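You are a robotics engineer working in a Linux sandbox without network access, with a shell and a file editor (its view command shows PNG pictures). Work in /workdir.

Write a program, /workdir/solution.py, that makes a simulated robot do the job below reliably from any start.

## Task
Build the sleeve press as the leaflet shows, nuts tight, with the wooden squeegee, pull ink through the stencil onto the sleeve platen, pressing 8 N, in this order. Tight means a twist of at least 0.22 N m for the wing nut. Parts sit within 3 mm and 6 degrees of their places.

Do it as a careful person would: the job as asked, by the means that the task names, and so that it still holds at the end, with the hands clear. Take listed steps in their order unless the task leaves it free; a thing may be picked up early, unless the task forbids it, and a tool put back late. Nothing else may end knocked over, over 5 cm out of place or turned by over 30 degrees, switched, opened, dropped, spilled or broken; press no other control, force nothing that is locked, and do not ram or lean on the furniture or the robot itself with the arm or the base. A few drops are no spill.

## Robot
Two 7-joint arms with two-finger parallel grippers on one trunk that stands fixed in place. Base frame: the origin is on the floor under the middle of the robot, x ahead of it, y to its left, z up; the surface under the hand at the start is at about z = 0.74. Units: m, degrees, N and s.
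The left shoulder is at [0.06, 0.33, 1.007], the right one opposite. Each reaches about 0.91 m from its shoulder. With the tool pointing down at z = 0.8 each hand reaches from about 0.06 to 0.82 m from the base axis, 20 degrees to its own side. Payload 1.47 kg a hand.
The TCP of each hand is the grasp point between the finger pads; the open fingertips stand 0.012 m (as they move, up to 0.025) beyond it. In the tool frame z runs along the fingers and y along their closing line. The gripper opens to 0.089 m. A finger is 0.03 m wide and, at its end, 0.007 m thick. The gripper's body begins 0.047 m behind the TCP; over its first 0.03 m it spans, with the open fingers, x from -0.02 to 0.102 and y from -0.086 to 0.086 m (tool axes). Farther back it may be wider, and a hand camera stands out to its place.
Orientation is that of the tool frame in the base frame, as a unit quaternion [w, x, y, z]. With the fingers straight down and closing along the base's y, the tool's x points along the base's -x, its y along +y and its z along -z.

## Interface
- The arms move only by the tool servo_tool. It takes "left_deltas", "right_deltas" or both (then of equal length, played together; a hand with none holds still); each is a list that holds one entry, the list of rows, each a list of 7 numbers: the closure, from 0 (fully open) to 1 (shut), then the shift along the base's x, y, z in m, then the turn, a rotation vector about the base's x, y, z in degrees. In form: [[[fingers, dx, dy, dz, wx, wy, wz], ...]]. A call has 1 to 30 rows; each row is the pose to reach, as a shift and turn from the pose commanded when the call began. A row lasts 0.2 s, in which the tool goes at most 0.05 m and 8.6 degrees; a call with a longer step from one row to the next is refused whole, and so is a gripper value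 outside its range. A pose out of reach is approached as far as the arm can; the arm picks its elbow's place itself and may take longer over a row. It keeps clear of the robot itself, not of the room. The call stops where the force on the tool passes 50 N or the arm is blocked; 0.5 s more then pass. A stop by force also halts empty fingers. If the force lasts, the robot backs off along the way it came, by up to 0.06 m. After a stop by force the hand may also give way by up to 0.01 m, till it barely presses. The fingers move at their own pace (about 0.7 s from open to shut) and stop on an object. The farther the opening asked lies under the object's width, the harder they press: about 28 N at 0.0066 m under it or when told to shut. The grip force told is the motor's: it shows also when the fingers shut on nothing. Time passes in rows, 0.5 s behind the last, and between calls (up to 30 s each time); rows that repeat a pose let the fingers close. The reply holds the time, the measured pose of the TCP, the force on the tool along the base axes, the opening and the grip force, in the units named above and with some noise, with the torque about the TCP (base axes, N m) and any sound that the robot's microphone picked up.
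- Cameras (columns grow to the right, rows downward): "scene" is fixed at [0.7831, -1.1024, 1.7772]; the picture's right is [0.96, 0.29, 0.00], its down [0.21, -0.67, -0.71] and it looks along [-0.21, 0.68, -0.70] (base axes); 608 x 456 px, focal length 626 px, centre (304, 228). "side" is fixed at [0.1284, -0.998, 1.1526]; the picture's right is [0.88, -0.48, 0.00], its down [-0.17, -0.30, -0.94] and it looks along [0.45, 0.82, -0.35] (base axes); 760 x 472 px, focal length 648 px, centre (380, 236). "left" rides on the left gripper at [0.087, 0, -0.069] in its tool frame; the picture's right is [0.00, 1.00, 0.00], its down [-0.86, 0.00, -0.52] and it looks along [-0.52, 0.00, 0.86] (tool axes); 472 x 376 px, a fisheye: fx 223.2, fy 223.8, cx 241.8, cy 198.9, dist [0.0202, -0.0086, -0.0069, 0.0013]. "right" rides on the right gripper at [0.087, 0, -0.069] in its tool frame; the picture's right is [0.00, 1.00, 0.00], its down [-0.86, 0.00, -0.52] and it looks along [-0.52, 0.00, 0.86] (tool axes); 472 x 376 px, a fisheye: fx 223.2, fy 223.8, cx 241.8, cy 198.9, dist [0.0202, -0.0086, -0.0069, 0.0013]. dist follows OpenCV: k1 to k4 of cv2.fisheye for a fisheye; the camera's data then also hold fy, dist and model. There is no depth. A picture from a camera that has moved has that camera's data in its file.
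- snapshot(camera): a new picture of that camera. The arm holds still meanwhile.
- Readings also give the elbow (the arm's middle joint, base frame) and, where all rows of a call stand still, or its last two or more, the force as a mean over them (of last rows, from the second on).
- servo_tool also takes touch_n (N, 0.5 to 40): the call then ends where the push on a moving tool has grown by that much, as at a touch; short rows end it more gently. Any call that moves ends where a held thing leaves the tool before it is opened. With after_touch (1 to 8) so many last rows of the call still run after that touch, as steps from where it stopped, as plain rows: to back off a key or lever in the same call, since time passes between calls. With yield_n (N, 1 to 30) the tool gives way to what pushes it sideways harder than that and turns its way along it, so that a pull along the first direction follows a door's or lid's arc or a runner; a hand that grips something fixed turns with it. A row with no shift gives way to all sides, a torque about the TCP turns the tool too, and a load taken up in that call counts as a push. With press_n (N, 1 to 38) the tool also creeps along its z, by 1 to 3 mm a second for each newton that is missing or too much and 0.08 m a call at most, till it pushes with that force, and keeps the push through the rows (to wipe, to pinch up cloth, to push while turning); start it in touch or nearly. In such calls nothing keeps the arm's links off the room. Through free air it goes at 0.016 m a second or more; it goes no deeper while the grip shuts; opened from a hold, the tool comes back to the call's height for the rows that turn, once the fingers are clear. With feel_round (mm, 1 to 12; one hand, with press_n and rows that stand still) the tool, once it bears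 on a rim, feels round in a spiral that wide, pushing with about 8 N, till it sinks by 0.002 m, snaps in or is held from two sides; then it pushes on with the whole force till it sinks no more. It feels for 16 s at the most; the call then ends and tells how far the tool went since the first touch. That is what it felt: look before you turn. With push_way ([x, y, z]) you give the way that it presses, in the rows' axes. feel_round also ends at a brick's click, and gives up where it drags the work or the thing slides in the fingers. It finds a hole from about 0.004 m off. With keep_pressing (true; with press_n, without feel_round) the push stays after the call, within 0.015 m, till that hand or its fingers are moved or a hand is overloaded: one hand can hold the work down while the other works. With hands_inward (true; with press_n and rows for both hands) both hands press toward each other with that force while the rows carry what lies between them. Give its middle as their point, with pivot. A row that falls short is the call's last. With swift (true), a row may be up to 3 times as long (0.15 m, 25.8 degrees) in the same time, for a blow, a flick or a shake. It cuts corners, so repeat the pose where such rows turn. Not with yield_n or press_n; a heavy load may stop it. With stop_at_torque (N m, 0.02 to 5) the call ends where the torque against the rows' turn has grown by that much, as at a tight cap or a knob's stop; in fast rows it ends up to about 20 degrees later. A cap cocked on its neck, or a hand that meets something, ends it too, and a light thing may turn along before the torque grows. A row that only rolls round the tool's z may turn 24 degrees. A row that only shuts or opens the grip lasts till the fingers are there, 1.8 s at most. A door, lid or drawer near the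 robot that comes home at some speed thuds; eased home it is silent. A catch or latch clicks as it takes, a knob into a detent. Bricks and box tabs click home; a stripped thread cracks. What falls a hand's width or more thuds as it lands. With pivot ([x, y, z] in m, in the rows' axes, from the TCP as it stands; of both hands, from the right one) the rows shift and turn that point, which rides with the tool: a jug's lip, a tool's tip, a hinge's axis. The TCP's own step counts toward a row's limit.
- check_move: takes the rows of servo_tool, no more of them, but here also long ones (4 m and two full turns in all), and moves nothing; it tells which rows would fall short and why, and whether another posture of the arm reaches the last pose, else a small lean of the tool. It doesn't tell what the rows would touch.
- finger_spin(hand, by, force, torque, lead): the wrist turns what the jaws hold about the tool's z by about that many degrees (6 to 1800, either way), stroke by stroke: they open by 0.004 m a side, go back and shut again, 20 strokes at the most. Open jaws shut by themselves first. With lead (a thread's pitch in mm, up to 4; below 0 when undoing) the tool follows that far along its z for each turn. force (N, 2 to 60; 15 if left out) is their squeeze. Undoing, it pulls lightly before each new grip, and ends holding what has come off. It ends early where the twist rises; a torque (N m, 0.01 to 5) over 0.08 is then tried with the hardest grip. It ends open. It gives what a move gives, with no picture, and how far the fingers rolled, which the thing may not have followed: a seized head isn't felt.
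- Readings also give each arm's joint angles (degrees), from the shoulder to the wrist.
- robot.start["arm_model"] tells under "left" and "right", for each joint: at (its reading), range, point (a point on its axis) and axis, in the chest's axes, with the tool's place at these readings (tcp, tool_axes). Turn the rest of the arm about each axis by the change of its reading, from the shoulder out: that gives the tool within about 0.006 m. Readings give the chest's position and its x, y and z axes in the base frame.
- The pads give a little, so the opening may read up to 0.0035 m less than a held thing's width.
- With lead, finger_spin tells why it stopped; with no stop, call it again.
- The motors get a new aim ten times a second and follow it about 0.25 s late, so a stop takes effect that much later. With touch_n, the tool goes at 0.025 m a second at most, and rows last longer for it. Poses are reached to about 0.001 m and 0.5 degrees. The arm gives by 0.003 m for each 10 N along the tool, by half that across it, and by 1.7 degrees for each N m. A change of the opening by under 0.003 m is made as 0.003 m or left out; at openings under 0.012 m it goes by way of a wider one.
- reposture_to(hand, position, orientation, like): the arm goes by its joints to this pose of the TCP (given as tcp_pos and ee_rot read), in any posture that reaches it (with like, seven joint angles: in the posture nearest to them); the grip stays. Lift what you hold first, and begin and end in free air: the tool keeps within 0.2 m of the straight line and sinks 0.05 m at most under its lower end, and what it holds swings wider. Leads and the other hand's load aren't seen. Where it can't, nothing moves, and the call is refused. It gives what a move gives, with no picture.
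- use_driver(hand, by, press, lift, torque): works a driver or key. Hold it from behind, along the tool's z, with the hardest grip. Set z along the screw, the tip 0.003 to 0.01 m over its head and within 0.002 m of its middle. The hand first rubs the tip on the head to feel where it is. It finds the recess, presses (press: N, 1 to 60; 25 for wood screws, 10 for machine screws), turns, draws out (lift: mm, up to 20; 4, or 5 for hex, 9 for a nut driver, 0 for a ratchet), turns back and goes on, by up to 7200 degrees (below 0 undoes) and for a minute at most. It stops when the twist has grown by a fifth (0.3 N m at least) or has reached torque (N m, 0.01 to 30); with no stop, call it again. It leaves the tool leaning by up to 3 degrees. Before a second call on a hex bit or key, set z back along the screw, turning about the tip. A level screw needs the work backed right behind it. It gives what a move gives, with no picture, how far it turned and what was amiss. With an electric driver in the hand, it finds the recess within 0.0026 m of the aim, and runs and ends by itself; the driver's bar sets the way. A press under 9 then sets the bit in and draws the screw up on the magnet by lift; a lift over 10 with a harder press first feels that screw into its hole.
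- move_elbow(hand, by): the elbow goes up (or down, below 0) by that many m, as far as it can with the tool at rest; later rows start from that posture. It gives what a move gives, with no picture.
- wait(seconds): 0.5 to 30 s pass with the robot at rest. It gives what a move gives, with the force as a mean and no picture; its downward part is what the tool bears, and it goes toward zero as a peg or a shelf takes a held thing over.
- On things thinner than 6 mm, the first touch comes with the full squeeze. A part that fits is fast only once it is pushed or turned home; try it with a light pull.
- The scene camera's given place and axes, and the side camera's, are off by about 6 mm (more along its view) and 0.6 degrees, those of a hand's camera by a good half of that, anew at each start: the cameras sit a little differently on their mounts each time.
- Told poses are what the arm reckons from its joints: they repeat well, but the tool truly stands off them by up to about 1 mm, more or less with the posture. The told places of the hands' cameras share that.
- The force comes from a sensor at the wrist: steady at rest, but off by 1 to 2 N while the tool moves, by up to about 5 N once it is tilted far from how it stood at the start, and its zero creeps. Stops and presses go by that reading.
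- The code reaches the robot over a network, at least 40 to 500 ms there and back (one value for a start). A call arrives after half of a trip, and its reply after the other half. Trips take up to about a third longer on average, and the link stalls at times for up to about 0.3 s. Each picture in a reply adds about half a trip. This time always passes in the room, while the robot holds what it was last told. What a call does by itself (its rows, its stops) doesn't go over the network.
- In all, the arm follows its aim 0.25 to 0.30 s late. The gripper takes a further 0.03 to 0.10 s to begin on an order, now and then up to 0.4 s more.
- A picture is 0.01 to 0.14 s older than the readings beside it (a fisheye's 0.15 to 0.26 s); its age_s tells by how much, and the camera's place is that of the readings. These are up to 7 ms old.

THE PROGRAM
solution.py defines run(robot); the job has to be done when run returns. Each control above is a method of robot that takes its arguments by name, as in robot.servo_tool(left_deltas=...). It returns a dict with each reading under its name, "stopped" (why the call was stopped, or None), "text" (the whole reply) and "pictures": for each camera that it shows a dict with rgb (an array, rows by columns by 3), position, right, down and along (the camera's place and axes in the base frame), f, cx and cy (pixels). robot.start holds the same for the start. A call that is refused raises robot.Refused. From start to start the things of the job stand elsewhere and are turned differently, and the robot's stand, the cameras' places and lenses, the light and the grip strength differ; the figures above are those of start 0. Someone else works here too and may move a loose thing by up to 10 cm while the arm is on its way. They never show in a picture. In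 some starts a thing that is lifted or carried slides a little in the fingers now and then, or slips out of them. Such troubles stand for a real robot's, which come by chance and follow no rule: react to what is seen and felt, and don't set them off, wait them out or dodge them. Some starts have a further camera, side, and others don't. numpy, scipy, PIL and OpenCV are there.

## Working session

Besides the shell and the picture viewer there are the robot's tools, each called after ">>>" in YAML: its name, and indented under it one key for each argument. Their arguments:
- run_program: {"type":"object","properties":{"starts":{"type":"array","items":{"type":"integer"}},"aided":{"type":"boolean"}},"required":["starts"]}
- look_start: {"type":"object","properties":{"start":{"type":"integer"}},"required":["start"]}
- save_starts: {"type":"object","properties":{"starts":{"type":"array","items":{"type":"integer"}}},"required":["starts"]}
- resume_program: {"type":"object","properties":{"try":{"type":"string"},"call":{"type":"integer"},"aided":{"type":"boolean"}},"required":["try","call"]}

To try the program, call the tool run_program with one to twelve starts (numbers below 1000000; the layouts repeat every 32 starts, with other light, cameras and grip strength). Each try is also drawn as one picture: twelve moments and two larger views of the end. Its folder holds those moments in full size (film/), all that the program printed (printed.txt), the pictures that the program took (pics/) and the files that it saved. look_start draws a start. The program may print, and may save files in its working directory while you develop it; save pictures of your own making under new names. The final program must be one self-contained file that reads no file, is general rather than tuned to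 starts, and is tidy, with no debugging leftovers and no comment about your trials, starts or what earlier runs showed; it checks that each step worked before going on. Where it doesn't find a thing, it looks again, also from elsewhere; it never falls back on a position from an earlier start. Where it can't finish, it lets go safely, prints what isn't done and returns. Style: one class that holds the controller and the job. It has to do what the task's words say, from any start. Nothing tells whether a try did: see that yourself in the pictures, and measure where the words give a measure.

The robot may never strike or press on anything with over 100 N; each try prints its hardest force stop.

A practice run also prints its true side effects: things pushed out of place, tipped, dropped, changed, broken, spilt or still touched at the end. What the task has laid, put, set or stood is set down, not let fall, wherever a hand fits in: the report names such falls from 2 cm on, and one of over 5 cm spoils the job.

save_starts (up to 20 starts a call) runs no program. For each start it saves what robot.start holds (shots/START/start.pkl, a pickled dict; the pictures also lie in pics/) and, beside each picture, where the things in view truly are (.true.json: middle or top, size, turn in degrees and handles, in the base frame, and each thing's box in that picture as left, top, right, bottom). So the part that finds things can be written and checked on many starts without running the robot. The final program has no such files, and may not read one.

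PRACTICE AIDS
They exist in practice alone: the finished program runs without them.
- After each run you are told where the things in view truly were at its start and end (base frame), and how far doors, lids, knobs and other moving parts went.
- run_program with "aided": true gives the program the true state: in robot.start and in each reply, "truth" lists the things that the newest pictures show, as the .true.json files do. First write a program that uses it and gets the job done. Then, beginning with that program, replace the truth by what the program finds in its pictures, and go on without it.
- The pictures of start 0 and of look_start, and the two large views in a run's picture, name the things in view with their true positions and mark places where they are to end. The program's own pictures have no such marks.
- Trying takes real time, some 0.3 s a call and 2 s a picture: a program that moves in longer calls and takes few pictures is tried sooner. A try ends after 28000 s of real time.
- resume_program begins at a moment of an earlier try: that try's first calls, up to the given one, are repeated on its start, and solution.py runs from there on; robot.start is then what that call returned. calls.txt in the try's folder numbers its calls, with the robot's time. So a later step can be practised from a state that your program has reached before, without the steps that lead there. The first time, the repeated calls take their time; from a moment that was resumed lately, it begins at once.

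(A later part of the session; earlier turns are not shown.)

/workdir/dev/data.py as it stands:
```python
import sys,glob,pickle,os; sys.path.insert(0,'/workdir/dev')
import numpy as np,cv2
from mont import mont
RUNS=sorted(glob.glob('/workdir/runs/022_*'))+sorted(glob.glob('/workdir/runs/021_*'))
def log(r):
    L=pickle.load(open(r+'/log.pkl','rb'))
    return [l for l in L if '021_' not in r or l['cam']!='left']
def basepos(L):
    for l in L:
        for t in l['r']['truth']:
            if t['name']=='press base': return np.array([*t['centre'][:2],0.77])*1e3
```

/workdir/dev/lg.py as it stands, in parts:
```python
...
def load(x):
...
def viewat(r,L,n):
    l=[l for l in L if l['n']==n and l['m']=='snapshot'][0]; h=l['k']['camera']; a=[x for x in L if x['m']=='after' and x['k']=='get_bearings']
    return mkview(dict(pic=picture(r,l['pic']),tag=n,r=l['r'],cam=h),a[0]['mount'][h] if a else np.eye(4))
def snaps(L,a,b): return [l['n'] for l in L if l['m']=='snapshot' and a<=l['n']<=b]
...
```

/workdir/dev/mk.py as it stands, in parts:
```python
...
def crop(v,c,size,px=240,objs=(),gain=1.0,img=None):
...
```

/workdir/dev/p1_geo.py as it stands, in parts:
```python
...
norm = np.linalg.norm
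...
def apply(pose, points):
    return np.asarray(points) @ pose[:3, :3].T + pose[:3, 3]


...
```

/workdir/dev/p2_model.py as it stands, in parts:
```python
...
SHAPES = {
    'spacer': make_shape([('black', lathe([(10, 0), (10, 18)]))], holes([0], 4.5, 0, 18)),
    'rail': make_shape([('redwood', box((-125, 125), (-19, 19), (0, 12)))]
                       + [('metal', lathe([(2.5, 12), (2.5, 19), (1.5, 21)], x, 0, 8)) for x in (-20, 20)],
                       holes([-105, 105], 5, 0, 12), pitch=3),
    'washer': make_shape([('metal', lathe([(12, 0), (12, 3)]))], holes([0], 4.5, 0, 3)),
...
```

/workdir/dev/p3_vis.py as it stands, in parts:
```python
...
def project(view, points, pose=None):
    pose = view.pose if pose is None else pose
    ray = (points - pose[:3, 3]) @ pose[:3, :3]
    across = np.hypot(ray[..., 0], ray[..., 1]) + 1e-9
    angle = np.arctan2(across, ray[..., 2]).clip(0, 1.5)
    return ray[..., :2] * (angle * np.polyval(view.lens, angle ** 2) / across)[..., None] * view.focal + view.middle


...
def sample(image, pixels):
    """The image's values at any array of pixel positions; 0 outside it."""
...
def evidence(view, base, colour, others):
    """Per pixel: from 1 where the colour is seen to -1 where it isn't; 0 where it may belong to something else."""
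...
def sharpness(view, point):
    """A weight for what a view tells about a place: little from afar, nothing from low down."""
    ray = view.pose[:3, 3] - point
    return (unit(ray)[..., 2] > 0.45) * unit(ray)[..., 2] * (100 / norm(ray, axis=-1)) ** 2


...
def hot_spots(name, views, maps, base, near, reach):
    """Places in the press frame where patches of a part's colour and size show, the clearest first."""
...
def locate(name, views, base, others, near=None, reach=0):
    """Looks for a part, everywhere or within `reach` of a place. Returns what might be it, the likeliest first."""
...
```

>>> run_program:
  starts: [353,355,356,366,369,371,373,375,381,354]
  aided: true

```text
start 353: the program ran to its end; ended at 402 s after 231 calls; force stops 0; side effects: none; picture: runs/029_start353/film.png
truly, at the start (base frame, m): rail spacer middle [0.478, -0.277, 0.761], turned -113.0 degrees; rail washer middle [0.631, -0.355, 0.762], turned -90.0 degrees; rail spacer middle [0.377, -0.357, 0.749], turned 99.0 degrees; rail washer middle [0.631, -0.411, 0.762], turned -90.0 degrees; register rail middle [0.696, -0.295, 0.762], turned -90.0 degrees; platen riser middle [0.571, -0.287, 0.761], turned -90.0 degrees; sleeve platen middle [0.571, -0.198, 0.758], turned -90.0 degrees; sleeve screen middle [0.615, 0.365, 0.769], turned -90.0 degrees; wing nut middle [0.401, -0.156, 0.75], turned 68.0 degrees; screen pad middle [0.412, -0.087, 0.767], turned -41.0 degrees; wing nut middle [0.454, -0.425, 0.76], turned 32.0 degrees; screen pad middle [0.525, 0.198, 0.767], turned -39.0 degrees; register fork middle [0.417, 0.395, 0.76], turned 101.0 degrees; wooden squeegee middle [0.407, 0.305, 0.789], turned 85.0 degrees; press base middle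 [0.571, 0.01, 0.783], turned -90.0 degrees; press board middle [0.571, 0.01, 0.755], turned -90.0 degrees
truly, at the end (base frame, m): rail spacer middle [0.478, -0.277, 0.761], turned -113.0 degrees; rail washer middle [0.631, -0.355, 0.762], turned -90.0 degrees; rail spacer middle [0.377, -0.357, 0.749], turned 99.0 degrees; rail washer middle [0.631, -0.411, 0.762], turned -90.0 degrees; register rail middle [0.696, -0.295, 0.762], turned -90.0 degrees; platen riser middle [0.571, -0.287, 0.761], turned -90.0 degrees; sleeve platen middle [0.571, -0.198, 0.758], turned -90.0 degrees; sleeve screen middle [0.615, 0.365, 0.769], turned -90.0 degrees; wing nut middle [0.495, -0.091, 0.78], turned -130.0 degrees; screen pad middle [0.414, -0.089, 0.767], turned -47.0 degrees; wing nut middle [0.552, -0.09, 0.78], turned -174.0 degrees; screen pad middle [0.512, 0.209, 0.767], turned -15.0 degrees; register fork middle [0.417, 0.395, 0.76], turned 101.0 degrees; wooden squeegee middle [0.407, 0.305, 0.789], turned 85.0 degrees; press base middle [0.571, 0.01, 0.783], turned -90.0 degrees; press board middle [0.571, 0.01, 0.755], turned -90.0 degrees
pad: there is no room for the fingers
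[True, True, True, True]
t=402 calls=231 pics=61 cpu=32 mem=270

start 355: the program ran to its end; ended at 409 s after 211 calls; force stops 0; side effects: none; picture: runs/029_start355/film.png
truly, at the start (base frame, m): rail spacer middle [0.317, -0.3, 0.761], turned -170.0 degrees; rail washer middle [0.531, -0.305, 0.762], turned -90.0 degrees; rail spacer middle [0.44, -0.318, 0.761], turned 162.0 degrees; rail washer middle [0.531, -0.361, 0.762], turned -90.0 degrees; register rail middle [0.596, -0.245, 0.762], turned -90.0 degrees; platen riser middle [0.487, -0.31, 0.761], turned 0.0 degrees; sleeve platen middle [0.471, -0.148, 0.758], turned -90.0 degrees; sleeve screen middle [0.515, 0.415, 0.769], turned -90.0 degrees; wing nut middle [0.297, -0.087, 0.749], turned 128.0 degrees; screen pad middle [0.335, 0.24, 0.767], turned 169.0 degrees; wing nut middle [0.382, -0.28, 0.76], turned -74.0 degrees; screen pad middle [0.369, 0.49, 0.767], turned -122.0 degrees; register fork middle [0.349, 0.362, 0.76], turned -73.0 degrees; wooden squeegee middle [0.449, 0.271, 0.789], turned 142.0 degrees; press base middle [0.471, 0.06, 0.783], turned -90.0 degrees; press board middle [0.471, 0.06, 0.755], turned -90.0 degrees
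truly, at the end (base frame, m): rail spacer middle [0.317, -0.3, 0.761], turned -170.0 degrees; rail washer middle [0.531, -0.305, 0.762], turned -90.0 degrees; rail spacer middle [0.44, -0.318, 0.761], turned 162.0 degrees; rail washer middle [0.531, -0.361, 0.762], turned -90.0 degrees; register rail middle [0.596, -0.245, 0.762], turned -90.0 degrees; platen riser middle [0.487, -0.31, 0.761], turned 0.0 degrees; sleeve platen middle [0.471, -0.148, 0.758], turned -90.0 degrees; sleeve screen middle [0.515, 0.415, 0.769], turned -90.0 degrees; wing nut middle [0.352, -0.159, 0.762], turned 35.0 degrees; screen pad middle [0.35, 0.26, 0.767], turned -14.0 degrees; wing nut middle [0.393, -0.243, 0.762], turned 179.0 degrees; screen pad middle [0.37, 0.489, 0.767], turned -34.0 degrees; register fork middle [0.349, 0.362, 0.76], turned -73.0 degrees; wooden squeegee middle [0.449, 0.271, 0.789], turned 142.0 degrees; press base middle [0.471, 0.06, 0.783], turned -90.0 degrees; press board middle [0.471, 0.06, 0.755], turned -90.0 degrees
[True, True, True, True]
t=408 calls=211 pics=53 cpu=27 mem=268

start 356: the program ran to its end; ended at 637 s after 346 calls; force stops 0; side effects: none; picture: runs/029_start356/film.png
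truly, at the start (base frame, m): rail spacer middle [0.325, 0.036, 0.749], turned 101.0 degrees; rail washer middle [0.581, -0.305, 0.762], turned -90.0 degrees; rail spacer middle [0.395, -0.263, 0.761], turned 85.0 degrees; rail washer middle [0.581, -0.361, 0.762], turned -90.0 degrees; register rail middle [0.646, -0.245, 0.762], turned -90.0 degrees; platen riser middle [0.503, -0.225, 0.761], turned -70.0 degrees; sleeve platen middle [0.521, -0.148, 0.758], turned -90.0 degrees; sleeve screen middle [0.565, 0.415, 0.769], turned -90.0 degrees; wing nut middle [0.385, -0.33, 0.76], turned -28.0 degrees; screen pad middle [0.371, 0.337, 0.767], turned 89.0 degrees; wing nut middle [0.488, -0.401, 0.749], turned 136.0 degrees; screen pad middle [0.355, 0.418, 0.767], turned 125.0 degrees; register fork middle [0.378, 0.516, 0.757], turned -64.0 degrees; wooden squeegee middle [0.442, 0.276, 0.789], turned -95.0 degrees; press base middle [0.521, 0.06, 0.783], turned -90.0 degrees; press board middle [0.521, 0.06, 0.755], turned -90.0 degrees
truly, at the end (base frame, m): rail spacer middle [0.325, 0.036, 0.749], turned 101.0 degrees; rail washer middle [0.581, -0.305, 0.762], turned -90.0 degrees; rail spacer middle [0.395, -0.263, 0.761], turned 85.0 degrees; rail washer middle [0.581, -0.361, 0.762], turned -90.0 degrees; register rail middle [0.646, -0.245, 0.762], turned -90.0 degrees; platen riser middle [0.503, -0.225, 0.761], turned -70.0 degrees; sleeve platen middle [0.521, -0.148, 0.758], turned -90.0 degrees; sleeve screen middle [0.565, 0.415, 0.769], turned -90.0 degrees; wing nut middle [0.404, -0.204, 0.762], turned -177.0 degrees; screen pad middle [0.371, 0.337, 0.767], turned 89.0 degrees; wing nut middle [0.416, -0.168, 0.762], turned 43.0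 degrees; screen pad middle [0.355, 0.418, 0.767], turned 125.0 degrees; register fork middle [0.378, 0.516, 0.757], turned -63.0 degrees; wooden squeegee middle [0.455, 0.13, 0.781], turned 101.0 degrees; press base middle [0.521, 0.06, 0.783], turned -90.0 degrees; press board middle [0.521, 0.06, 0.755], turned -90.0 degrees
nut: the grip missed
away: it is not where it was
away: it is not to be seen
away: it is not to be seen
away: it is not to be seen
away: it is not to be seen
away: it is not to be seen
away: it is not to be seen
[True, True, True, True, False]
t=636 calls=346 pics=119 cpu=89 mem=269

start 366: the program ran to its end; ended at 607 s after 324 calls; force stops 0; side effects: none; picture: runs/029_start366/film.png
truly, at the start (base frame, m): rail spacer middle [0.587, -0.268, 0.761], turned 126.0 degrees; rail washer middle [0.631, -0.255, 0.762], turned -90.0 degrees; rail spacer middle [0.455, -0.205, 0.761], turned -179.0 degrees; rail washer middle [0.631, -0.311, 0.762], turned -90.0 degrees; register rail middle [0.696, -0.195, 0.762], turned -90.0 degrees; platen riser middle [0.512, -0.208, 0.761], turned -10.0 degrees; sleeve platen middle [0.571, -0.098, 0.758], turned -90.0 degrees; sleeve screen middle [0.615, 0.465, 0.769], turned -90.0 degrees; wing nut middle [0.441, -0.319, 0.76], turned 28.0 degrees; screen pad middle [0.463, 0.476, 0.767], turned 116.0 degrees; wing nut middle [0.397, -0.189, 0.75], turned 3.0 degrees; screen pad middle [0.515, 0.307, 0.767], turned 145.0 degrees; register fork middle [0.462, 0.411, 0.76], turned -127.0 degrees; wooden squeegee middle [0.611, 0.32, 0.789], turned -90.0 degrees; press base middle [0.571, 0.11, 0.783], turned -90.0 degrees; press board middle [0.571, 0.11, 0.755],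 turned -90.0 degrees
truly, at the end (base frame, m): rail spacer middle [0.587, -0.268, 0.761], turned 126.0 degrees; rail washer middle [0.631, -0.255, 0.762], turned -90.0 degrees; rail spacer middle [0.455, -0.205, 0.761], turned -179.0 degrees; rail washer middle [0.631, -0.311, 0.762], turned -90.0 degrees; register rail middle [0.696, -0.195, 0.762], turned -90.0 degrees; platen riser middle [0.512, -0.208, 0.761], turned -10.0 degrees; sleeve platen middle [0.571, -0.098, 0.758], turned -90.0 degrees; sleeve screen middle [0.615, 0.465, 0.769], turned -90.0 degrees; wing nut middle [0.589, 0.006, 0.78], turned 166.0 degrees; screen pad middle [0.465, 0.479, 0.767], turned 46.0 degrees; wing nut middle [0.448, -0.107, 0.762], turned 71.0 degrees; screen pad middle [0.515, 0.308, 0.767], turned 59.0 degrees; register fork middle [0.462, 0.411, 0.76], turned -127.0 degrees; wooden squeegee middle [0.518, 0.172, 0.781], turned 96.0 degrees; press base middle [0.571, 0.11, 0.783], turned -90.0 degrees; press board middle [0.571, 0.11, 0.755], turned -90.0 degrees
away: it is not where it was
away: it is not to be seen
away: it is not to be seen
away: it is not to be seen
away: it is not to be seen
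away: it is not to be seen
away: it is not to be seen
[True, True, True, True, False]
t=607 calls=324 pics=111 cpu=85 mem=269

start 369: the program ran to its end; ended at 627 s after 302 calls; force stops 0; side effects: none; picture: runs/029_start369/film.png
truly, at the start (base frame, m): rail spacer middle [0.528, -0.431, 0.761], turned -115.0 degrees; rail washer middle [0.681, -0.455, 0.762], turned -90.0 degrees; rail spacer middle [0.476, -0.45, 0.761], turned 6.0 degrees; rail washer middle [0.681, -0.511, 0.762], turned -90.0 degrees; register rail middle [0.746, -0.395, 0.762], turned -90.0 degrees; platen riser middle [0.621, -0.387, 0.761], turned -90.0 degrees; sleeve platen middle [0.621, -0.298, 0.758], turned -90.0 degrees; sleeve screen middle [0.665, 0.265, 0.769], turned -90.0 degrees; wing nut middle [0.555, -0.507, 0.76], turned 156.0 degrees; screen pad middle [0.516, 0.158, 0.767], turned -63.0 degrees; wing nut middle [0.452, -0.521, 0.752], turned 69.0 degrees; screen pad middle [0.578, 0.139, 0.767], turned 41.0 degrees; register fork middle [0.472, 0.248, 0.76], turned -123.0 degrees; wooden squeegee middle [0.64, 0.079, 0.789], turned -2.0 degrees; press base middle [0.621, -0.09, 0.783], turned -90.0 degrees; press board middle [0.621, -0.09, 0.755], turned -90.0 degrees
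truly, at the end (base frame, m): rail spacer middle [0.528, -0.431, 0.761], turned -115.0 degrees; rail washer middle [0.681, -0.455, 0.762], turned -90.0 degrees; rail spacer middle [0.476, -0.45, 0.761], turned 6.0 degrees; rail washer middle [0.681, -0.511, 0.762], turned -90.0 degrees; register rail middle [0.746, -0.395, 0.762], turned -90.0 degrees; platen riser middle [0.621, -0.387, 0.761], turned -90.0 degrees; sleeve platen middle [0.621, -0.298, 0.758], turned -90.0 degrees; sleeve screen middle [0.665, 0.265, 0.769], turned -90.0 degrees; wing nut middle [0.561, -0.494, 0.762], turned -176.0 degrees; screen pad middle [0.554, 0.17, 0.767], turned 17.0 degrees; wing nut middle [0.452, -0.522, 0.752], turned 69.0 degrees; screen pad middle [0.601, -0.01, 0.785], turned -32.0 degrees; register fork middle [0.472, 0.248, 0.76], turned -123.0 degrees; wooden squeegee middle [0.64, 0.079, 0.789], turned -2.0 degrees; press base middle [0.621, -0.09, 0.783], turned -90.0 degrees; press board middle [0.621, -0.09, 0.755], turned -90.0 degrees
nut: it is not to be seen
nut: it is not to be seen
nut: it is not to be seen
nut: it is not to be seen
nut: it is not to be seen
nut: it is not where it was
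nut: it is not to be seen
pad: it slipped out of the fingers
pad: there is no room for the fingers
[True, True, False, True]
t=627 calls=302 pics=114 cpu=123 mem=269

start 371: the program ran to its end; ended at 793 s after 376 calls; force stops 0; side effects: none; picture: runs/029_start371/film.png
truly, at the start (base frame, m): rail spacer middle [0.538, -0.307, 0.761], turned -86.0 degrees; rail washer middle [0.681, -0.355, 0.762], turned -90.0 degrees; rail spacer middle [0.485, -0.356, 0.761], turned 146.0 degrees; rail washer middle [0.681, -0.411, 0.762], turned -90.0 degrees; register rail middle [0.845, -0.292, 0.759], turned 160.0 degrees; platen riser middle [0.621, -0.287, 0.761], turned -90.0 degrees; sleeve platen middle [0.5, -0.198, 0.758], turned 90.0 degrees; sleeve screen middle [0.665, 0.365, 0.769], turned -90.0 degrees; wing nut middle [0.451, -0.429, 0.75], turned 57.0 degrees; screen pad middle [0.509, 0.373, 0.767], turned -68.0 degrees; wing nut middle [0.579, -0.452, 0.749], turned -31.0 degrees; screen pad middle [0.455, 0.407, 0.767], turned 176.0 degrees; register fork middle [0.58, 0.217, 0.76], turned -73.0 degrees; wooden squeegee middle [0.661, 0.22, 0.789], turned -90.0 degrees; press base middle [0.621, 0.01, 0.783], turned -90.0 degrees; press board middle [0.621, 0.01, 0.755], turned -90.0 degrees
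truly, at the end (base frame, m): rail spacer middle [0.538, -0.307, 0.761], turned -86.0 degrees; rail washer middle [0.681, -0.355, 0.762], turned -90.0 degrees; rail spacer middle [0.485, -0.356, 0.761], turned 146.0 degrees; rail washer middle [0.681, -0.411, 0.762], turned -90.0 degrees; register rail middle [0.845, -0.292, 0.759], turned 160.0 degrees; platen riser middle [0.621, -0.287, 0.761], turned -90.0 degrees; sleeve platen middle [0.5, -0.198, 0.758], turned 90.0 degrees; sleeve screen middle [0.665, 0.365, 0.769], turned -90.0 degrees; wing nut middle [0.667, -0.06, 0.78], turned -168.0 degrees; screen pad middle [0.5, 0.329, 0.767], turned -1.0 degrees; wing nut middle [0.565, -0.096, 0.78], turned -154.0 degrees; screen pad middle [0.454, 0.405, 0.767], turned -105.0 degrees; register fork middle [0.58, 0.217, 0.76], turned -73.0 degrees; wooden squeegee middle [0.661, 0.22, 0.789], turned -90.0 degrees; press base middle [0.621, 0.01, 0.783], turned -90.0 degrees; press board middle [0.621, 0.01, 0.755], turned -90.0 degrees
nut: stopped in row 5 (right hand): the held thing left the tool; the commanded pose is now the measured one
nut: it is not where it was
nut: there is no room for the fingers
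nut: there is no room for the fingers
nut: it is not to be seen
nut: it is not to be seen
nut: it is not to be seen
nut: it is not to be seen
nut: it is not to be seen
nut: it is not to be seen
nut: it is not to be seen
[True, True, False, True]
t=792 calls=376 pics=134 cpu=133 mem=269

start 373: the program ran to its end; ended at 712 s after 358 calls; force stops 0; side effects: none; picture: runs/029_start373/film.png
truly, at the start (base frame, m): rail spacer middle [0.597, -0.248, 0.761], turned -141.0 degrees; rail washer middle [0.631, -0.305, 0.762], turned -90.0 degrees; rail spacer middle [0.409, -0.019, 0.761], turned -76.0 degrees; rail washer middle [0.631, -0.361, 0.762], turned -90.0 degrees; register rail middle [0.696, -0.245, 0.762], turned -90.0 degrees; platen riser middle [0.52, -0.359, 0.761], turned -83.0 degrees; sleeve platen middle [0.571, -0.148, 0.758], turned -90.0 degrees; sleeve screen middle [0.615, 0.415, 0.769], turned -90.0 degrees; wing nut middle [0.413, -0.366, 0.758], turned 45.0 degrees; screen pad middle [0.493, 0.249, 0.767], turned -83.0 degrees; wing nut middle [0.538, -0.303, 0.76], turned -161.0 degrees; screen pad middle [0.518, 0.304, 0.767], turned -171.0 degrees; register fork middle [0.435, 0.45, 0.76], turned 160.0 degrees; wooden squeegee middle [0.562, 0.245, 0.789], turned 41.0 degrees; press base middle [0.571, 0.06, 0.783], turned -90.0 degrees; press board middle [0.571, 0.06, 0.755], turned -90.0 degrees
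truly, at the end (base frame, m): rail spacer middle [0.597, -0.248, 0.761], turned -141.0 degrees; rail washer middle [0.631, -0.305, 0.762], turned -90.0 degrees; rail spacer middle [0.409, -0.019, 0.761], turned -76.0 degrees; rail washer middle [0.631, -0.361, 0.762], turned -90.0 degrees; register rail middle [0.696, -0.245, 0.762], turned -90.0 degrees; platen riser middle [0.52, -0.359, 0.761], turned -83.0 degrees; sleeve platen middle [0.571, -0.148, 0.758], turned -90.0 degrees; sleeve screen middle [0.615, 0.415, 0.769], turned -90.0 degrees; wing nut middle [0.494, -0.045, 0.78], turned -164.0 degrees; screen pad middle [0.496, 0.249, 0.767], turned -2.0 degrees; wing nut middle [0.454, -0.203, 0.762], turned -141.0 degrees; screen pad middle [0.451, 0.299, 0.767], turned -4.0 degrees; register fork middle [0.435, 0.45, 0.76], turned 160.0 degrees; wooden squeegee middle [0.504, 0.121, 0.781], turned -89.0 degrees; press base middle [0.571, 0.06, 0.783], turned -90.0 degrees; press board middle [0.571, 0.06, 0.755], turned -90.0 degrees
pad: there is no room for the fingers
away: it is not where it was
away: it is not to be seen
away: it is not to be seen
away: it is not to be seen
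away: it is not to be seen
away: it is not to be seen
away: it is not to be seen
[True, True, True, True, True, False]
t=711 calls=358 pics=122 cpu=98 mem=269

start 375: the program ran to its end; ended at 394 s after 222 calls; force stops 0; side effects: none; picture: runs/029_start375/film.png
truly, at the start (base frame, m): rail spacer middle [0.382, -0.129, 0.749], turned 87.0 degrees; rail washer middle [0.631, -0.305, 0.762], turned -90.0 degrees; rail spacer middle [0.435, -0.305, 0.761], turned 166.0 degrees; rail washer middle [0.631, -0.361, 0.762], turned -90.0 degrees; register rail middle [0.786, -0.256, 0.759], turned -2.0 degrees; platen riser middle [0.571, -0.237, 0.761], turned -90.0 degrees; sleeve platen middle [0.571, -0.148, 0.758], turned -90.0 degrees; sleeve screen middle [0.615, 0.415, 0.769], turned -90.0 degrees; wing nut middle [0.528, -0.384, 0.76], turned 0.0 degrees; screen pad middle [0.464, 0.417, 0.767], turned -63.0 degrees; wing nut middle [0.45, -0.397, 0.749], turned -139.0 degrees; screen pad middle [0.409, 0.344, 0.767], turned 97.0 degrees; register fork middle [0.568, 0.276, 0.76], turned -111.0 degrees; wooden squeegee middle [0.44, 0.507, 0.789], turned -21.0 degrees; press base middle [0.571, 0.06, 0.783], turned -90.0 degrees; press board middle [0.571, 0.06, 0.755], turned -90.0 degrees
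truly, at the end (base frame, m): rail spacer middle [0.382, -0.129, 0.749], turned 87.0 degrees; rail washer middle [0.631, -0.305, 0.762], turned -90.0 degrees; rail spacer middle [0.435, -0.305, 0.761], turned 166.0 degrees; rail washer middle [0.631, -0.361, 0.762], turned -90.0 degrees; register rail middle [0.786, -0.256, 0.759], turned -2.0 degrees; platen riser middle [0.571, -0.237, 0.761], turned -90.0 degrees; sleeve platen middle [0.571, -0.148, 0.758], turned -90.0 degrees; sleeve screen middle [0.615, 0.415, 0.769], turned -90.0 degrees; wing nut middle [0.547, -0.061, 0.78], turned 92.0 degrees; screen pad middle [0.467, 0.416, 0.767], turned -13.0 degrees; wing nut middle [0.453, -0.183, 0.762], turned -178.0 degrees; screen pad middle [0.451, 0.321, 0.767], turned -2.0 degrees; register fork middle [0.568, 0.276, 0.76], turned -111.0 degrees; wooden squeegee middle [0.44, 0.507, 0.789], turned -21.0 degrees; press base middle [0.571, 0.06, 0.783], turned -90.0 degrees; press board middle [0.571, 0.06, 0.755], turned -90.0 degrees
[True, True, True, True]
t=394 calls=222 pics=58 cpu=34 mem=268

start 381: the program ran to its end; ended at 356 s after 216 calls; force stops 0; side effects: none; picture: runs/029_start381/film.png
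truly, at the start (base frame, m): rail spacer middle [0.271, -0.141, 0.761], turned 71.0 degrees; rail washer middle [0.481, -0.305, 0.762], turned -90.0 degrees; rail spacer middle [0.425, -0.371, 0.761], turned -8.0 degrees; rail washer middle [0.481, -0.361, 0.762], turned -90.0 degrees; register rail middle [0.631, -0.266, 0.759], turned -145.0 degrees; platen riser middle [0.35, -0.322, 0.761], turned 22.0 degrees; sleeve platen middle [0.421, -0.148, 0.758], turned -90.0 degrees; sleeve screen middle [0.465, 0.415, 0.769], turned -90.0 degrees; wing nut middle [0.275, -0.397, 0.75], turned 130.0 degrees; screen pad middle [0.408, 0.28, 0.767], turned 8.0 degrees; wing nut middle [0.336, -0.218, 0.76], turned -55.0 degrees; screen pad middle [0.355, 0.298, 0.767], turned -2.0 degrees; register fork middle [0.323, 0.407, 0.76], turned -70.0 degrees; wooden squeegee middle [0.26, 0.252, 0.789], turned -155.0 degrees; press base middle [0.421, 0.06, 0.783], turned -90.0 degrees; press board middle [0.421, 0.06, 0.755], turned -90.0 degrees
truly, at the end (base frame, m): rail spacer middle [0.271, -0.141, 0.761], turned 71.0 degrees; rail washer middle [0.481, -0.305, 0.762], turned -90.0 degrees; rail spacer middle [0.425, -0.371, 0.761], turned -8.0 degrees; rail washer middle [0.481, -0.361, 0.762], turned -90.0 degrees; register rail middle [0.631, -0.266, 0.759], turned -145.0 degrees; platen riser middle [0.35, -0.322, 0.761], turned 22.0 degrees; sleeve platen middle [0.421, -0.148, 0.758], turned -90.0 degrees; sleeve screen middle [0.465, 0.415, 0.769], turned -90.0 degrees; wing nut middle [0.361, -0.043, 0.78], turned -139.0 degrees; screen pad middle [0.408, 0.277, 0.767], turned -82.0 degrees; wing nut middle [0.443, -0.041, 0.78], turned 174.0 degrees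; screen pad middle [0.339, 0.278, 0.767], turned -99.0 degrees; register fork middle [0.323, 0.407, 0.76], turned -70.0 degrees; wooden squeegee middle [0.26, 0.252, 0.789], turned -155.0 degrees; press base middle [0.421, 0.06, 0.783], turned -90.0 degrees; press board middle [0.421, 0.06, 0.755], turned -90.0 degrees
pad: there is no room for the fingers
[True, True, True, True]
t=356 calls=216 pics=56 cpu=28 mem=269

start 354: the program ran to its end; ended at 629 s after 342 calls; force stops 0; side effects: none; picture: runs/029_start354/film.png
truly, at the start (base frame, m): rail spacer middle [0.412, -0.309, 0.761], turned 129.0 degrees; rail washer middle [0.481, -0.305, 0.762], turned -90.0 degrees; rail spacer middle [0.348, -0.376, 0.761], turned -163.0 degrees; rail washer middle [0.481, -0.361, 0.762], turned -90.0 degrees; register rail middle [0.546, -0.245, 0.762], turned -90.0 degrees; platen riser middle [0.421, -0.237, 0.761], turned -90.0 degrees; sleeve platen middle [0.429, -0.162, 0.758], turned 82.0 degrees; sleeve screen middle [0.465, 0.415, 0.769], turned -90.0 degrees; wing nut middle [0.407, -0.366, 0.76], turned -42.0 degrees; screen pad middle [0.232, 0.448, 0.755], turned 174.0 degrees; wing nut middle [0.26, -0.16, 0.76], turned -127.0 degrees; screen pad middle [0.3, 0.576, 0.755], turned -99.0 degrees; register fork middle [0.298, 0.371, 0.76], turned -170.0 degrees; wooden squeegee middle [0.331, 0.253, 0.789], turned 46.0 degrees; press base middle [0.421, 0.06, 0.783], turned -90.0 degrees; press board middle [0.421, 0.06, 0.755], turned -90.0 degrees
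truly, at the end (base frame, m): rail spacer middle [0.419, -0.307, 0.761], turned 129.0 degrees; rail washer middle [0.481, -0.305, 0.762], turned -90.0 degrees; rail spacer middle [0.348, -0.376, 0.761], turned -163.0 degrees; rail washer middle [0.481, -0.361, 0.762], turned -90.0 degrees; register rail middle [0.546, -0.245, 0.762], turned -90.0 degrees; platen riser middle [0.421, -0.237, 0.761], turned -90.0 degrees; sleeve platen middle [0.429, -0.162, 0.758], turned 82.0 degrees; sleeve screen middle [0.465, 0.415, 0.769], turned -90.0 degrees; wing nut middle [0.424, -0.043, 0.78], turned 177.0 degrees; screen pad middle [0.232, 0.448, 0.755], turned 174.0 degrees; wing nut middle [0.3, -0.197, 0.762], turned 33.0 degrees; screen pad middle [0.3, 0.576, 0.755], turned -99.0 degrees; register fork middle [0.298, 0.371, 0.76], turned -170.0 degrees; wooden squeegee middle [0.368, 0.119, 0.781], turned -87.0 degrees; press base middle [0.421, 0.06, 0.783], turned -90.0 degrees; press board middle [0.421, 0.06, 0.755], turned -90.0 degrees
away: it is not where it was
away: it is not to be seen
away: it is not to be seen
away: it is not to be seen
away: it is not to be seen
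away: it is not to be seen
away: it is not to be seen
[True, True, True, True, False]
t=629 calls=342 pics=116 cpu=88 mem=268
```

```bash
cd /workdir/dev
for s in 369 371; do grep "locate nut\|pick nut\|!! \(pick\|plan\|set\)\|set_down\|nudge" ../runs/029_start$s/trace.txt | sed 's/  */ /g' | cut -c1-165 | head -24; echo; done; python t33.py 029 nut | cut -c1-150 | grep "w10\|MISS\|SLIP"
```

```text
 95.8 #55 locate nut ['<-70.3 -427.4 -10.0|88> 0.86+0.72']
 121.2 #62 locate nut ['<-68.3 -427.5 -10.1|87> 0.87+0.65']
 121.2 #63 pick nut<-68.3 -427.5 -10.1|87> t87 grasp(right w38 l0 g1)
 141.6 #73 set_down <-63.9 -412.4 7.0|69>
 163.0 #84 locate nut ['<-60.9 -403.7 -17.9|0> 0.60+0.74']
 163.0 #85 pick nut<-60.9 -403.7 -17.9|0> t0 grasp(right w3 l0 g0)
 226.8 #120 locate nut ['<169.4 403.6 -22.7|56> 0.09+0.67', '<149.6 390.0 -7.5|86> 0.13+0.56']
 269.7 #137 locate nut ['<164.5 399.4 -18.1|60> 0.08+0.56']
 312.9 #154 locate nut []
 355.1 #171 locate nut ['<151.6 427.0 -9.8|89> 0.15+0.59', '<151.5 410.7 -18.1|60> 0.13+0.47', '<-137.0 -582.0 -10.0|0> 0.00+0.00']
 397.1 #188 locate nut ['<165.3 401.2 -18.0|59> 0.11+0.61']
 440.8 #205 locate nut []
 483.1 #222 locate nut ['<150.2 425.0 -10.2|80> 0.40+0.60', '<151.4 405.3 -18.2|61> 0.22+0.40', '<-137.0 -585.0 -10.0|0> 0.00+0.00']
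 501.3 #228 locate nut []
 532.5 #245 locate nut ['<-164.8 -588.6 -18.2|61> 0.34+0.32']
 573.4 #262 !! pick it slipped out of the fingers
 587.4 #275 !! plan there is no room for the fingers
 610.7 #291 set_down <-11.5 74.7 29.2|0>

 100.5 #55 locate nut ['<-39.8 -456.7 -18.4|43> 0.78+0.80', '<-179.1 -431.7 -33.8|8> 0.60+0.51']
 124.7 #62 locate nut ['<-179.0 -431.8 -22.1|80> 0.85+0.64']
 124.7 #63 pick nut<-179.0 -431.8 -22.1|80> t80 grasp(right w10 l10 g1)
 145.3 #73 set_down <-76.0 -102.9 34.7|10>
 162.8 #84 locate nut ['<-57.3 -95.6 11.7|62> 0.85+0.69']
 162.8 #85 pick nut<-57.3 -95.6 11.7|62> t118 grasp(right w38 l-26 g1)
 183.4 #95 set_down <-29.4 -80.0 23.3|69>
 208.7 #106 locate nut ['<-35.3 -62.5 0.0|0> 0.59+0.68']
 208.7 #107 pick nut<-35.3 -62.5 0.0|0> t0 grasp(right w3 l7 g0)
 237.1 #128 locate nut []
 245.2 #134 locate nut ['<-38.3 -456.1 -14.6|44> 0.79+0.73']
 245.2 #134 !! plan there is no room for the fingers
 276.9 #151 locate nut ['<-38.9 -455.5 -16.8|57> 0.73+0.62']
 299.6 #158 locate nut ['<-39.4 -456.3 -14.8|46> 0.78+0.71']
 299.6 #158 nudge nut<-39.4 -456.3 -14.8|46> t134 ns
 312.5 #163 !! plan there is no room for the fingers
 321.6 #170 locate nut ['<-49.3 -470.2 -18.4|63> 0.85+0.75']
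 321.6 #171 pick nut<-49.3 -470.2 -18.4|63> t117 grasp(right w38 l-26 g1)
 342.6 #181 set_down <-50.1 -120.9 23.3|69>
 370.0 #193 locate nut ['<47.0 -70.7 0.3|2> 0.72+0.69', '<-56.1 -105.8 0.1|0> 0.60+0.63']
 374.7 #195 pick nut<-56.1 -105.8 0.1|0> t0 grasp(left w3 l7 g0)
 439.5 #230 locate nut ['<131.6 296.1 -18.0|0> 0.00+0.50', '<-163.6 -223.4 -6.1|60> 0.00+0.37', '<-176.2 -581.9 -10.0|0> 0.00+0.14']
 483.1 #247 locate nut ['<-157.2 -578.8 -10.0|0> 0.29+0.28']
 525.5 #264 locate nut ['<-174.4 -578.1 -9.9|1> 0.34+0.17', '<145.9 323.4 2.2|1> 0.06+0.36']

353 64 [-180 -161  -22] t74 roll24 l w10 l-7 g1 tooly-16 x [-27.9   8.2] y [-7.2 -7.3] below [ 6.3 -5.7] dz0.1 w9.1 ok
353 135 [-120 -424  -10] t92 roll-17 r w10 l20 g0 tooly-2 x [  3.3 -27.1] y [8.8 8.8] below [-7.9 14.9] dz0.0 w9.1 ok
354 63 [-155 -228   -9] t90 roll-23 r w10 l-14 g0 tooly0 x [-3.3 27.1] y [-8.9 -9. ] below [-8.8 14. ] dz0.0 w9.3 ok
354 131 [  -5 -420  -10] t89 roll-19 r w10 l20 g0 tooly2 x [  2.4 -27.1] y [9.1 9.1] below [-8.8 15.1] dz0.2 w9.3 ok
355 63 [-183 -152  -22] t86 roll-25 r w10 l0 g1 tooly-4 x [-5.3 29.1] y [-8.2 -8.2] below [-9.9  6.1] dz0.0 w9.2 ok
356 110 [ -41 -468  -22] t82 roll22 r w10 l-14 g1 tooly-8 x [-29.    8.6] y [-7.7 -7.5] below [ 3.2 -2.6] dz0.2 w9.3 ok
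366 63 [-175 -289  -20] t87 roll29 r w10 l-7 g0 tooly3 x [27.3 -3.1] y [7.6 7.6] below [14.3 -8.5] dz-0.1 w9.2 ok
371 63 [-179 -432  -22] t80 roll28 r w10 l10 g1 tooly10 x [29.5 -6.4] y [7.6 7.8] below [ 5.1 -7.2] dz0.0 w9.1 ok
373 110 [-164 -419   -6] t117 roll-1 r w10 l20 g1 tooly-28 x [  5.2 -30.2] y [8.6 8.5] below [-4.8  8.9] dz0.1 w9.3 ok
375 63 [ -40 -432  -10] t91 roll-18 r w10 l20 g0 tooly-1 x [  3.3 -26.5] y [7.4 7.3] below [-8.8 14.8] dz0.1 w9.1 ok
375 132 [-114 -463  -22] t78 roll-26 r w10 l10 g1 tooly-12 x [-6.5 29.8] y [-8.  -7.8] below [-5.2  5.8] dz0.5 w8.7 ok
381 121 [-154 -464  -22] t83 roll20 r w10 l-14 g0 tooly-7 x [-21.6  16.1] y [-7.  -7.2] below [-1.2 -5.9] dz0.7 w9.4 ok
```

```bash
cd /workdir/dev; cat > t47.py <<'EOF'
from lg import *
def case(x,n,name,k=8):
    r,L=load(x); a=[l for l in L if l['m']=='after' and l['n']>=n][0]; B=a['base']; V=[viewat(r,L,s) for s in snaps(L,0,n)[-k:]]
    return V,B,a
if __name__=='__main__':
  rows=[]
  for x,n,name,c,k,size in (('029_start371',230,'nut',(46,-70,8),8,90),('029_start369',137,'nut',(-169,-431,-18),8,90),('029_start369',55,'nut',(-169,-431,-18),14,90)):
    V,B,a=case(x,n,name,k); c=apply(B,c)
    V.sort(key=lambda v:-sharpness(v,c)*sample(v.usable,project(v,c[None]))[0])
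    print([(v.tag,round(float(sharpness(v,c)*sample(v.usable,project(v,c[None]))[0]),2)) for v in V[:4]])
    rows.append(np.hstack([crop(v,c,size,150) for v in V[:3]]+[crop(v,c,size,150,img=np.dstack([(evidence(v,B,'metal',[])+1)*127]*3).astype('float32')) for v in V[:3]]))
  cv2.imwrite('../view/a.png',np.vstack(rows))
EOF
python t47.py
```

```text
[(230, 0.17), (228, 0.14), (219, 0.06), (226, 0.05)]
[(131, 0.09), (122, 0.0), (124, 0.0), (126, 0.0)]
[(10, 0.09), (12, 0.08), (14, 0.0), (18, 0.0)]
```

View /workdir/view/a.png

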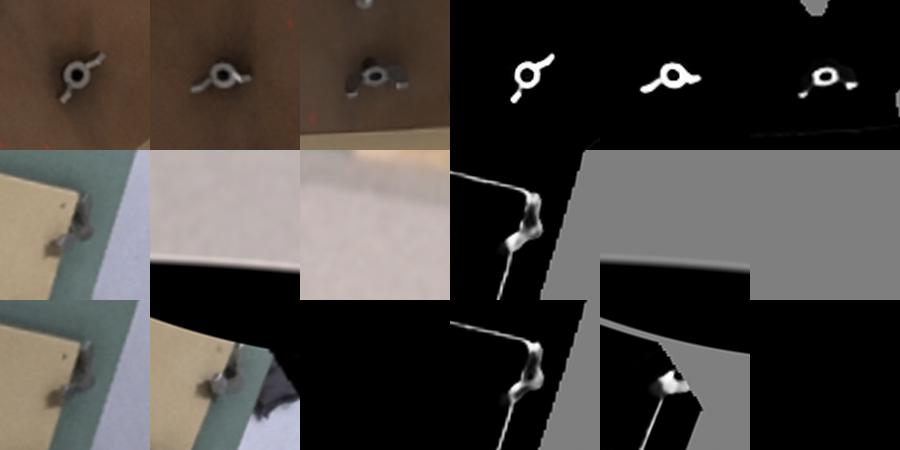

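```bash
cd /workdir/dev; cat > t48.py <<'EOF'
from t47 import *
import mk
ims=[]
for x,n,name,c,k in (('029_start371',230,'nut',(46,-70,8),8),('029_start369',137,'nut',(-169,-431,-18),8),('029_start369',55,'nut',(-169,-431,-18),14),('028_start324',54,'spacer',(-196,-25,-20),14),('028_start324',159,'spacer',(-196,-25,-20),8)):
    V,B,a=case(x,n,name,k)
    others=[(SHAPES[p['name']],p['pose']) for p in a['parts'] if p['pose'] is not None and (p['name']!=name or p['stage']>0)]
    maps=[{col:evidence(v,B,col,others) for col in dict.fromkeys(SHAPES[name].colours)} for v in V]
    keep=[]; mm=cv2.minMaxLoc
    def spy(h): keep.append(h.copy()); return mm(h)
    cv2.minMaxLoc=spy; H=list(islice(hot_spots(name,V,maps,B,None,0),6)); cv2.minMaxLoc=mm
    print(x,n,[(int(h[0]),int(h[1]),round(float(k.max()),2)) for h,k in zip(H,keep)],['%.2f+%.2f d%.0f'%(f.agreement,f.support,norm(f.centre-apply(B,c))) for f in locate(name,V,B,others)[:3]])
    if keep: ims.append((keep[0]*600+60).clip(0,255).astype('uint8').T[::-1,::-1])
cv2.imwrite('../view/a.png',np.vstack(ims))
EOF
python t48.py
```

```text
029_start371 230 [(165, -498, 0.16), (-153, -561, 0.15), (210, 519, 0.13), (-159, -255, 0.11), (156, 270, 0.11), (51, -69, 0.11)] ['0.00+0.55 d377', '0.00+0.29 d267', '0.00+0.14 d559']
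029_start369 137 [(-162, -423, 0.26), (207, 522, 0.16), (168, -498, 0.15), (-153, -561, 0.15), (-159, -246, 0.15), (159, 402, 0.12)] ['0.09+0.56 d891']
029_start369 55 [(-57, 417, 0.44), (63, -366, 0.42), (-60, 375, 0.42), (-78, -414, 0.41), (135, 420, 0.4), (-57, 291, 0.4)] ['0.84+0.68 d104', '0.49+0.42 d241', '0.53+0.32 d896']
028_start324 54 [(-126, -324, 0.59), (-63, -192, 0.41), (63, -192, 0.41), (-66, -225, 0.4), (63, -225, 0.4), (-183, -21, 0.29)] ['0.76+0.77 d307', '0.58+0.36 d329', '0.61+0.31 d214']
028_start324 159 [(-180, -24, 0.23)] []
```

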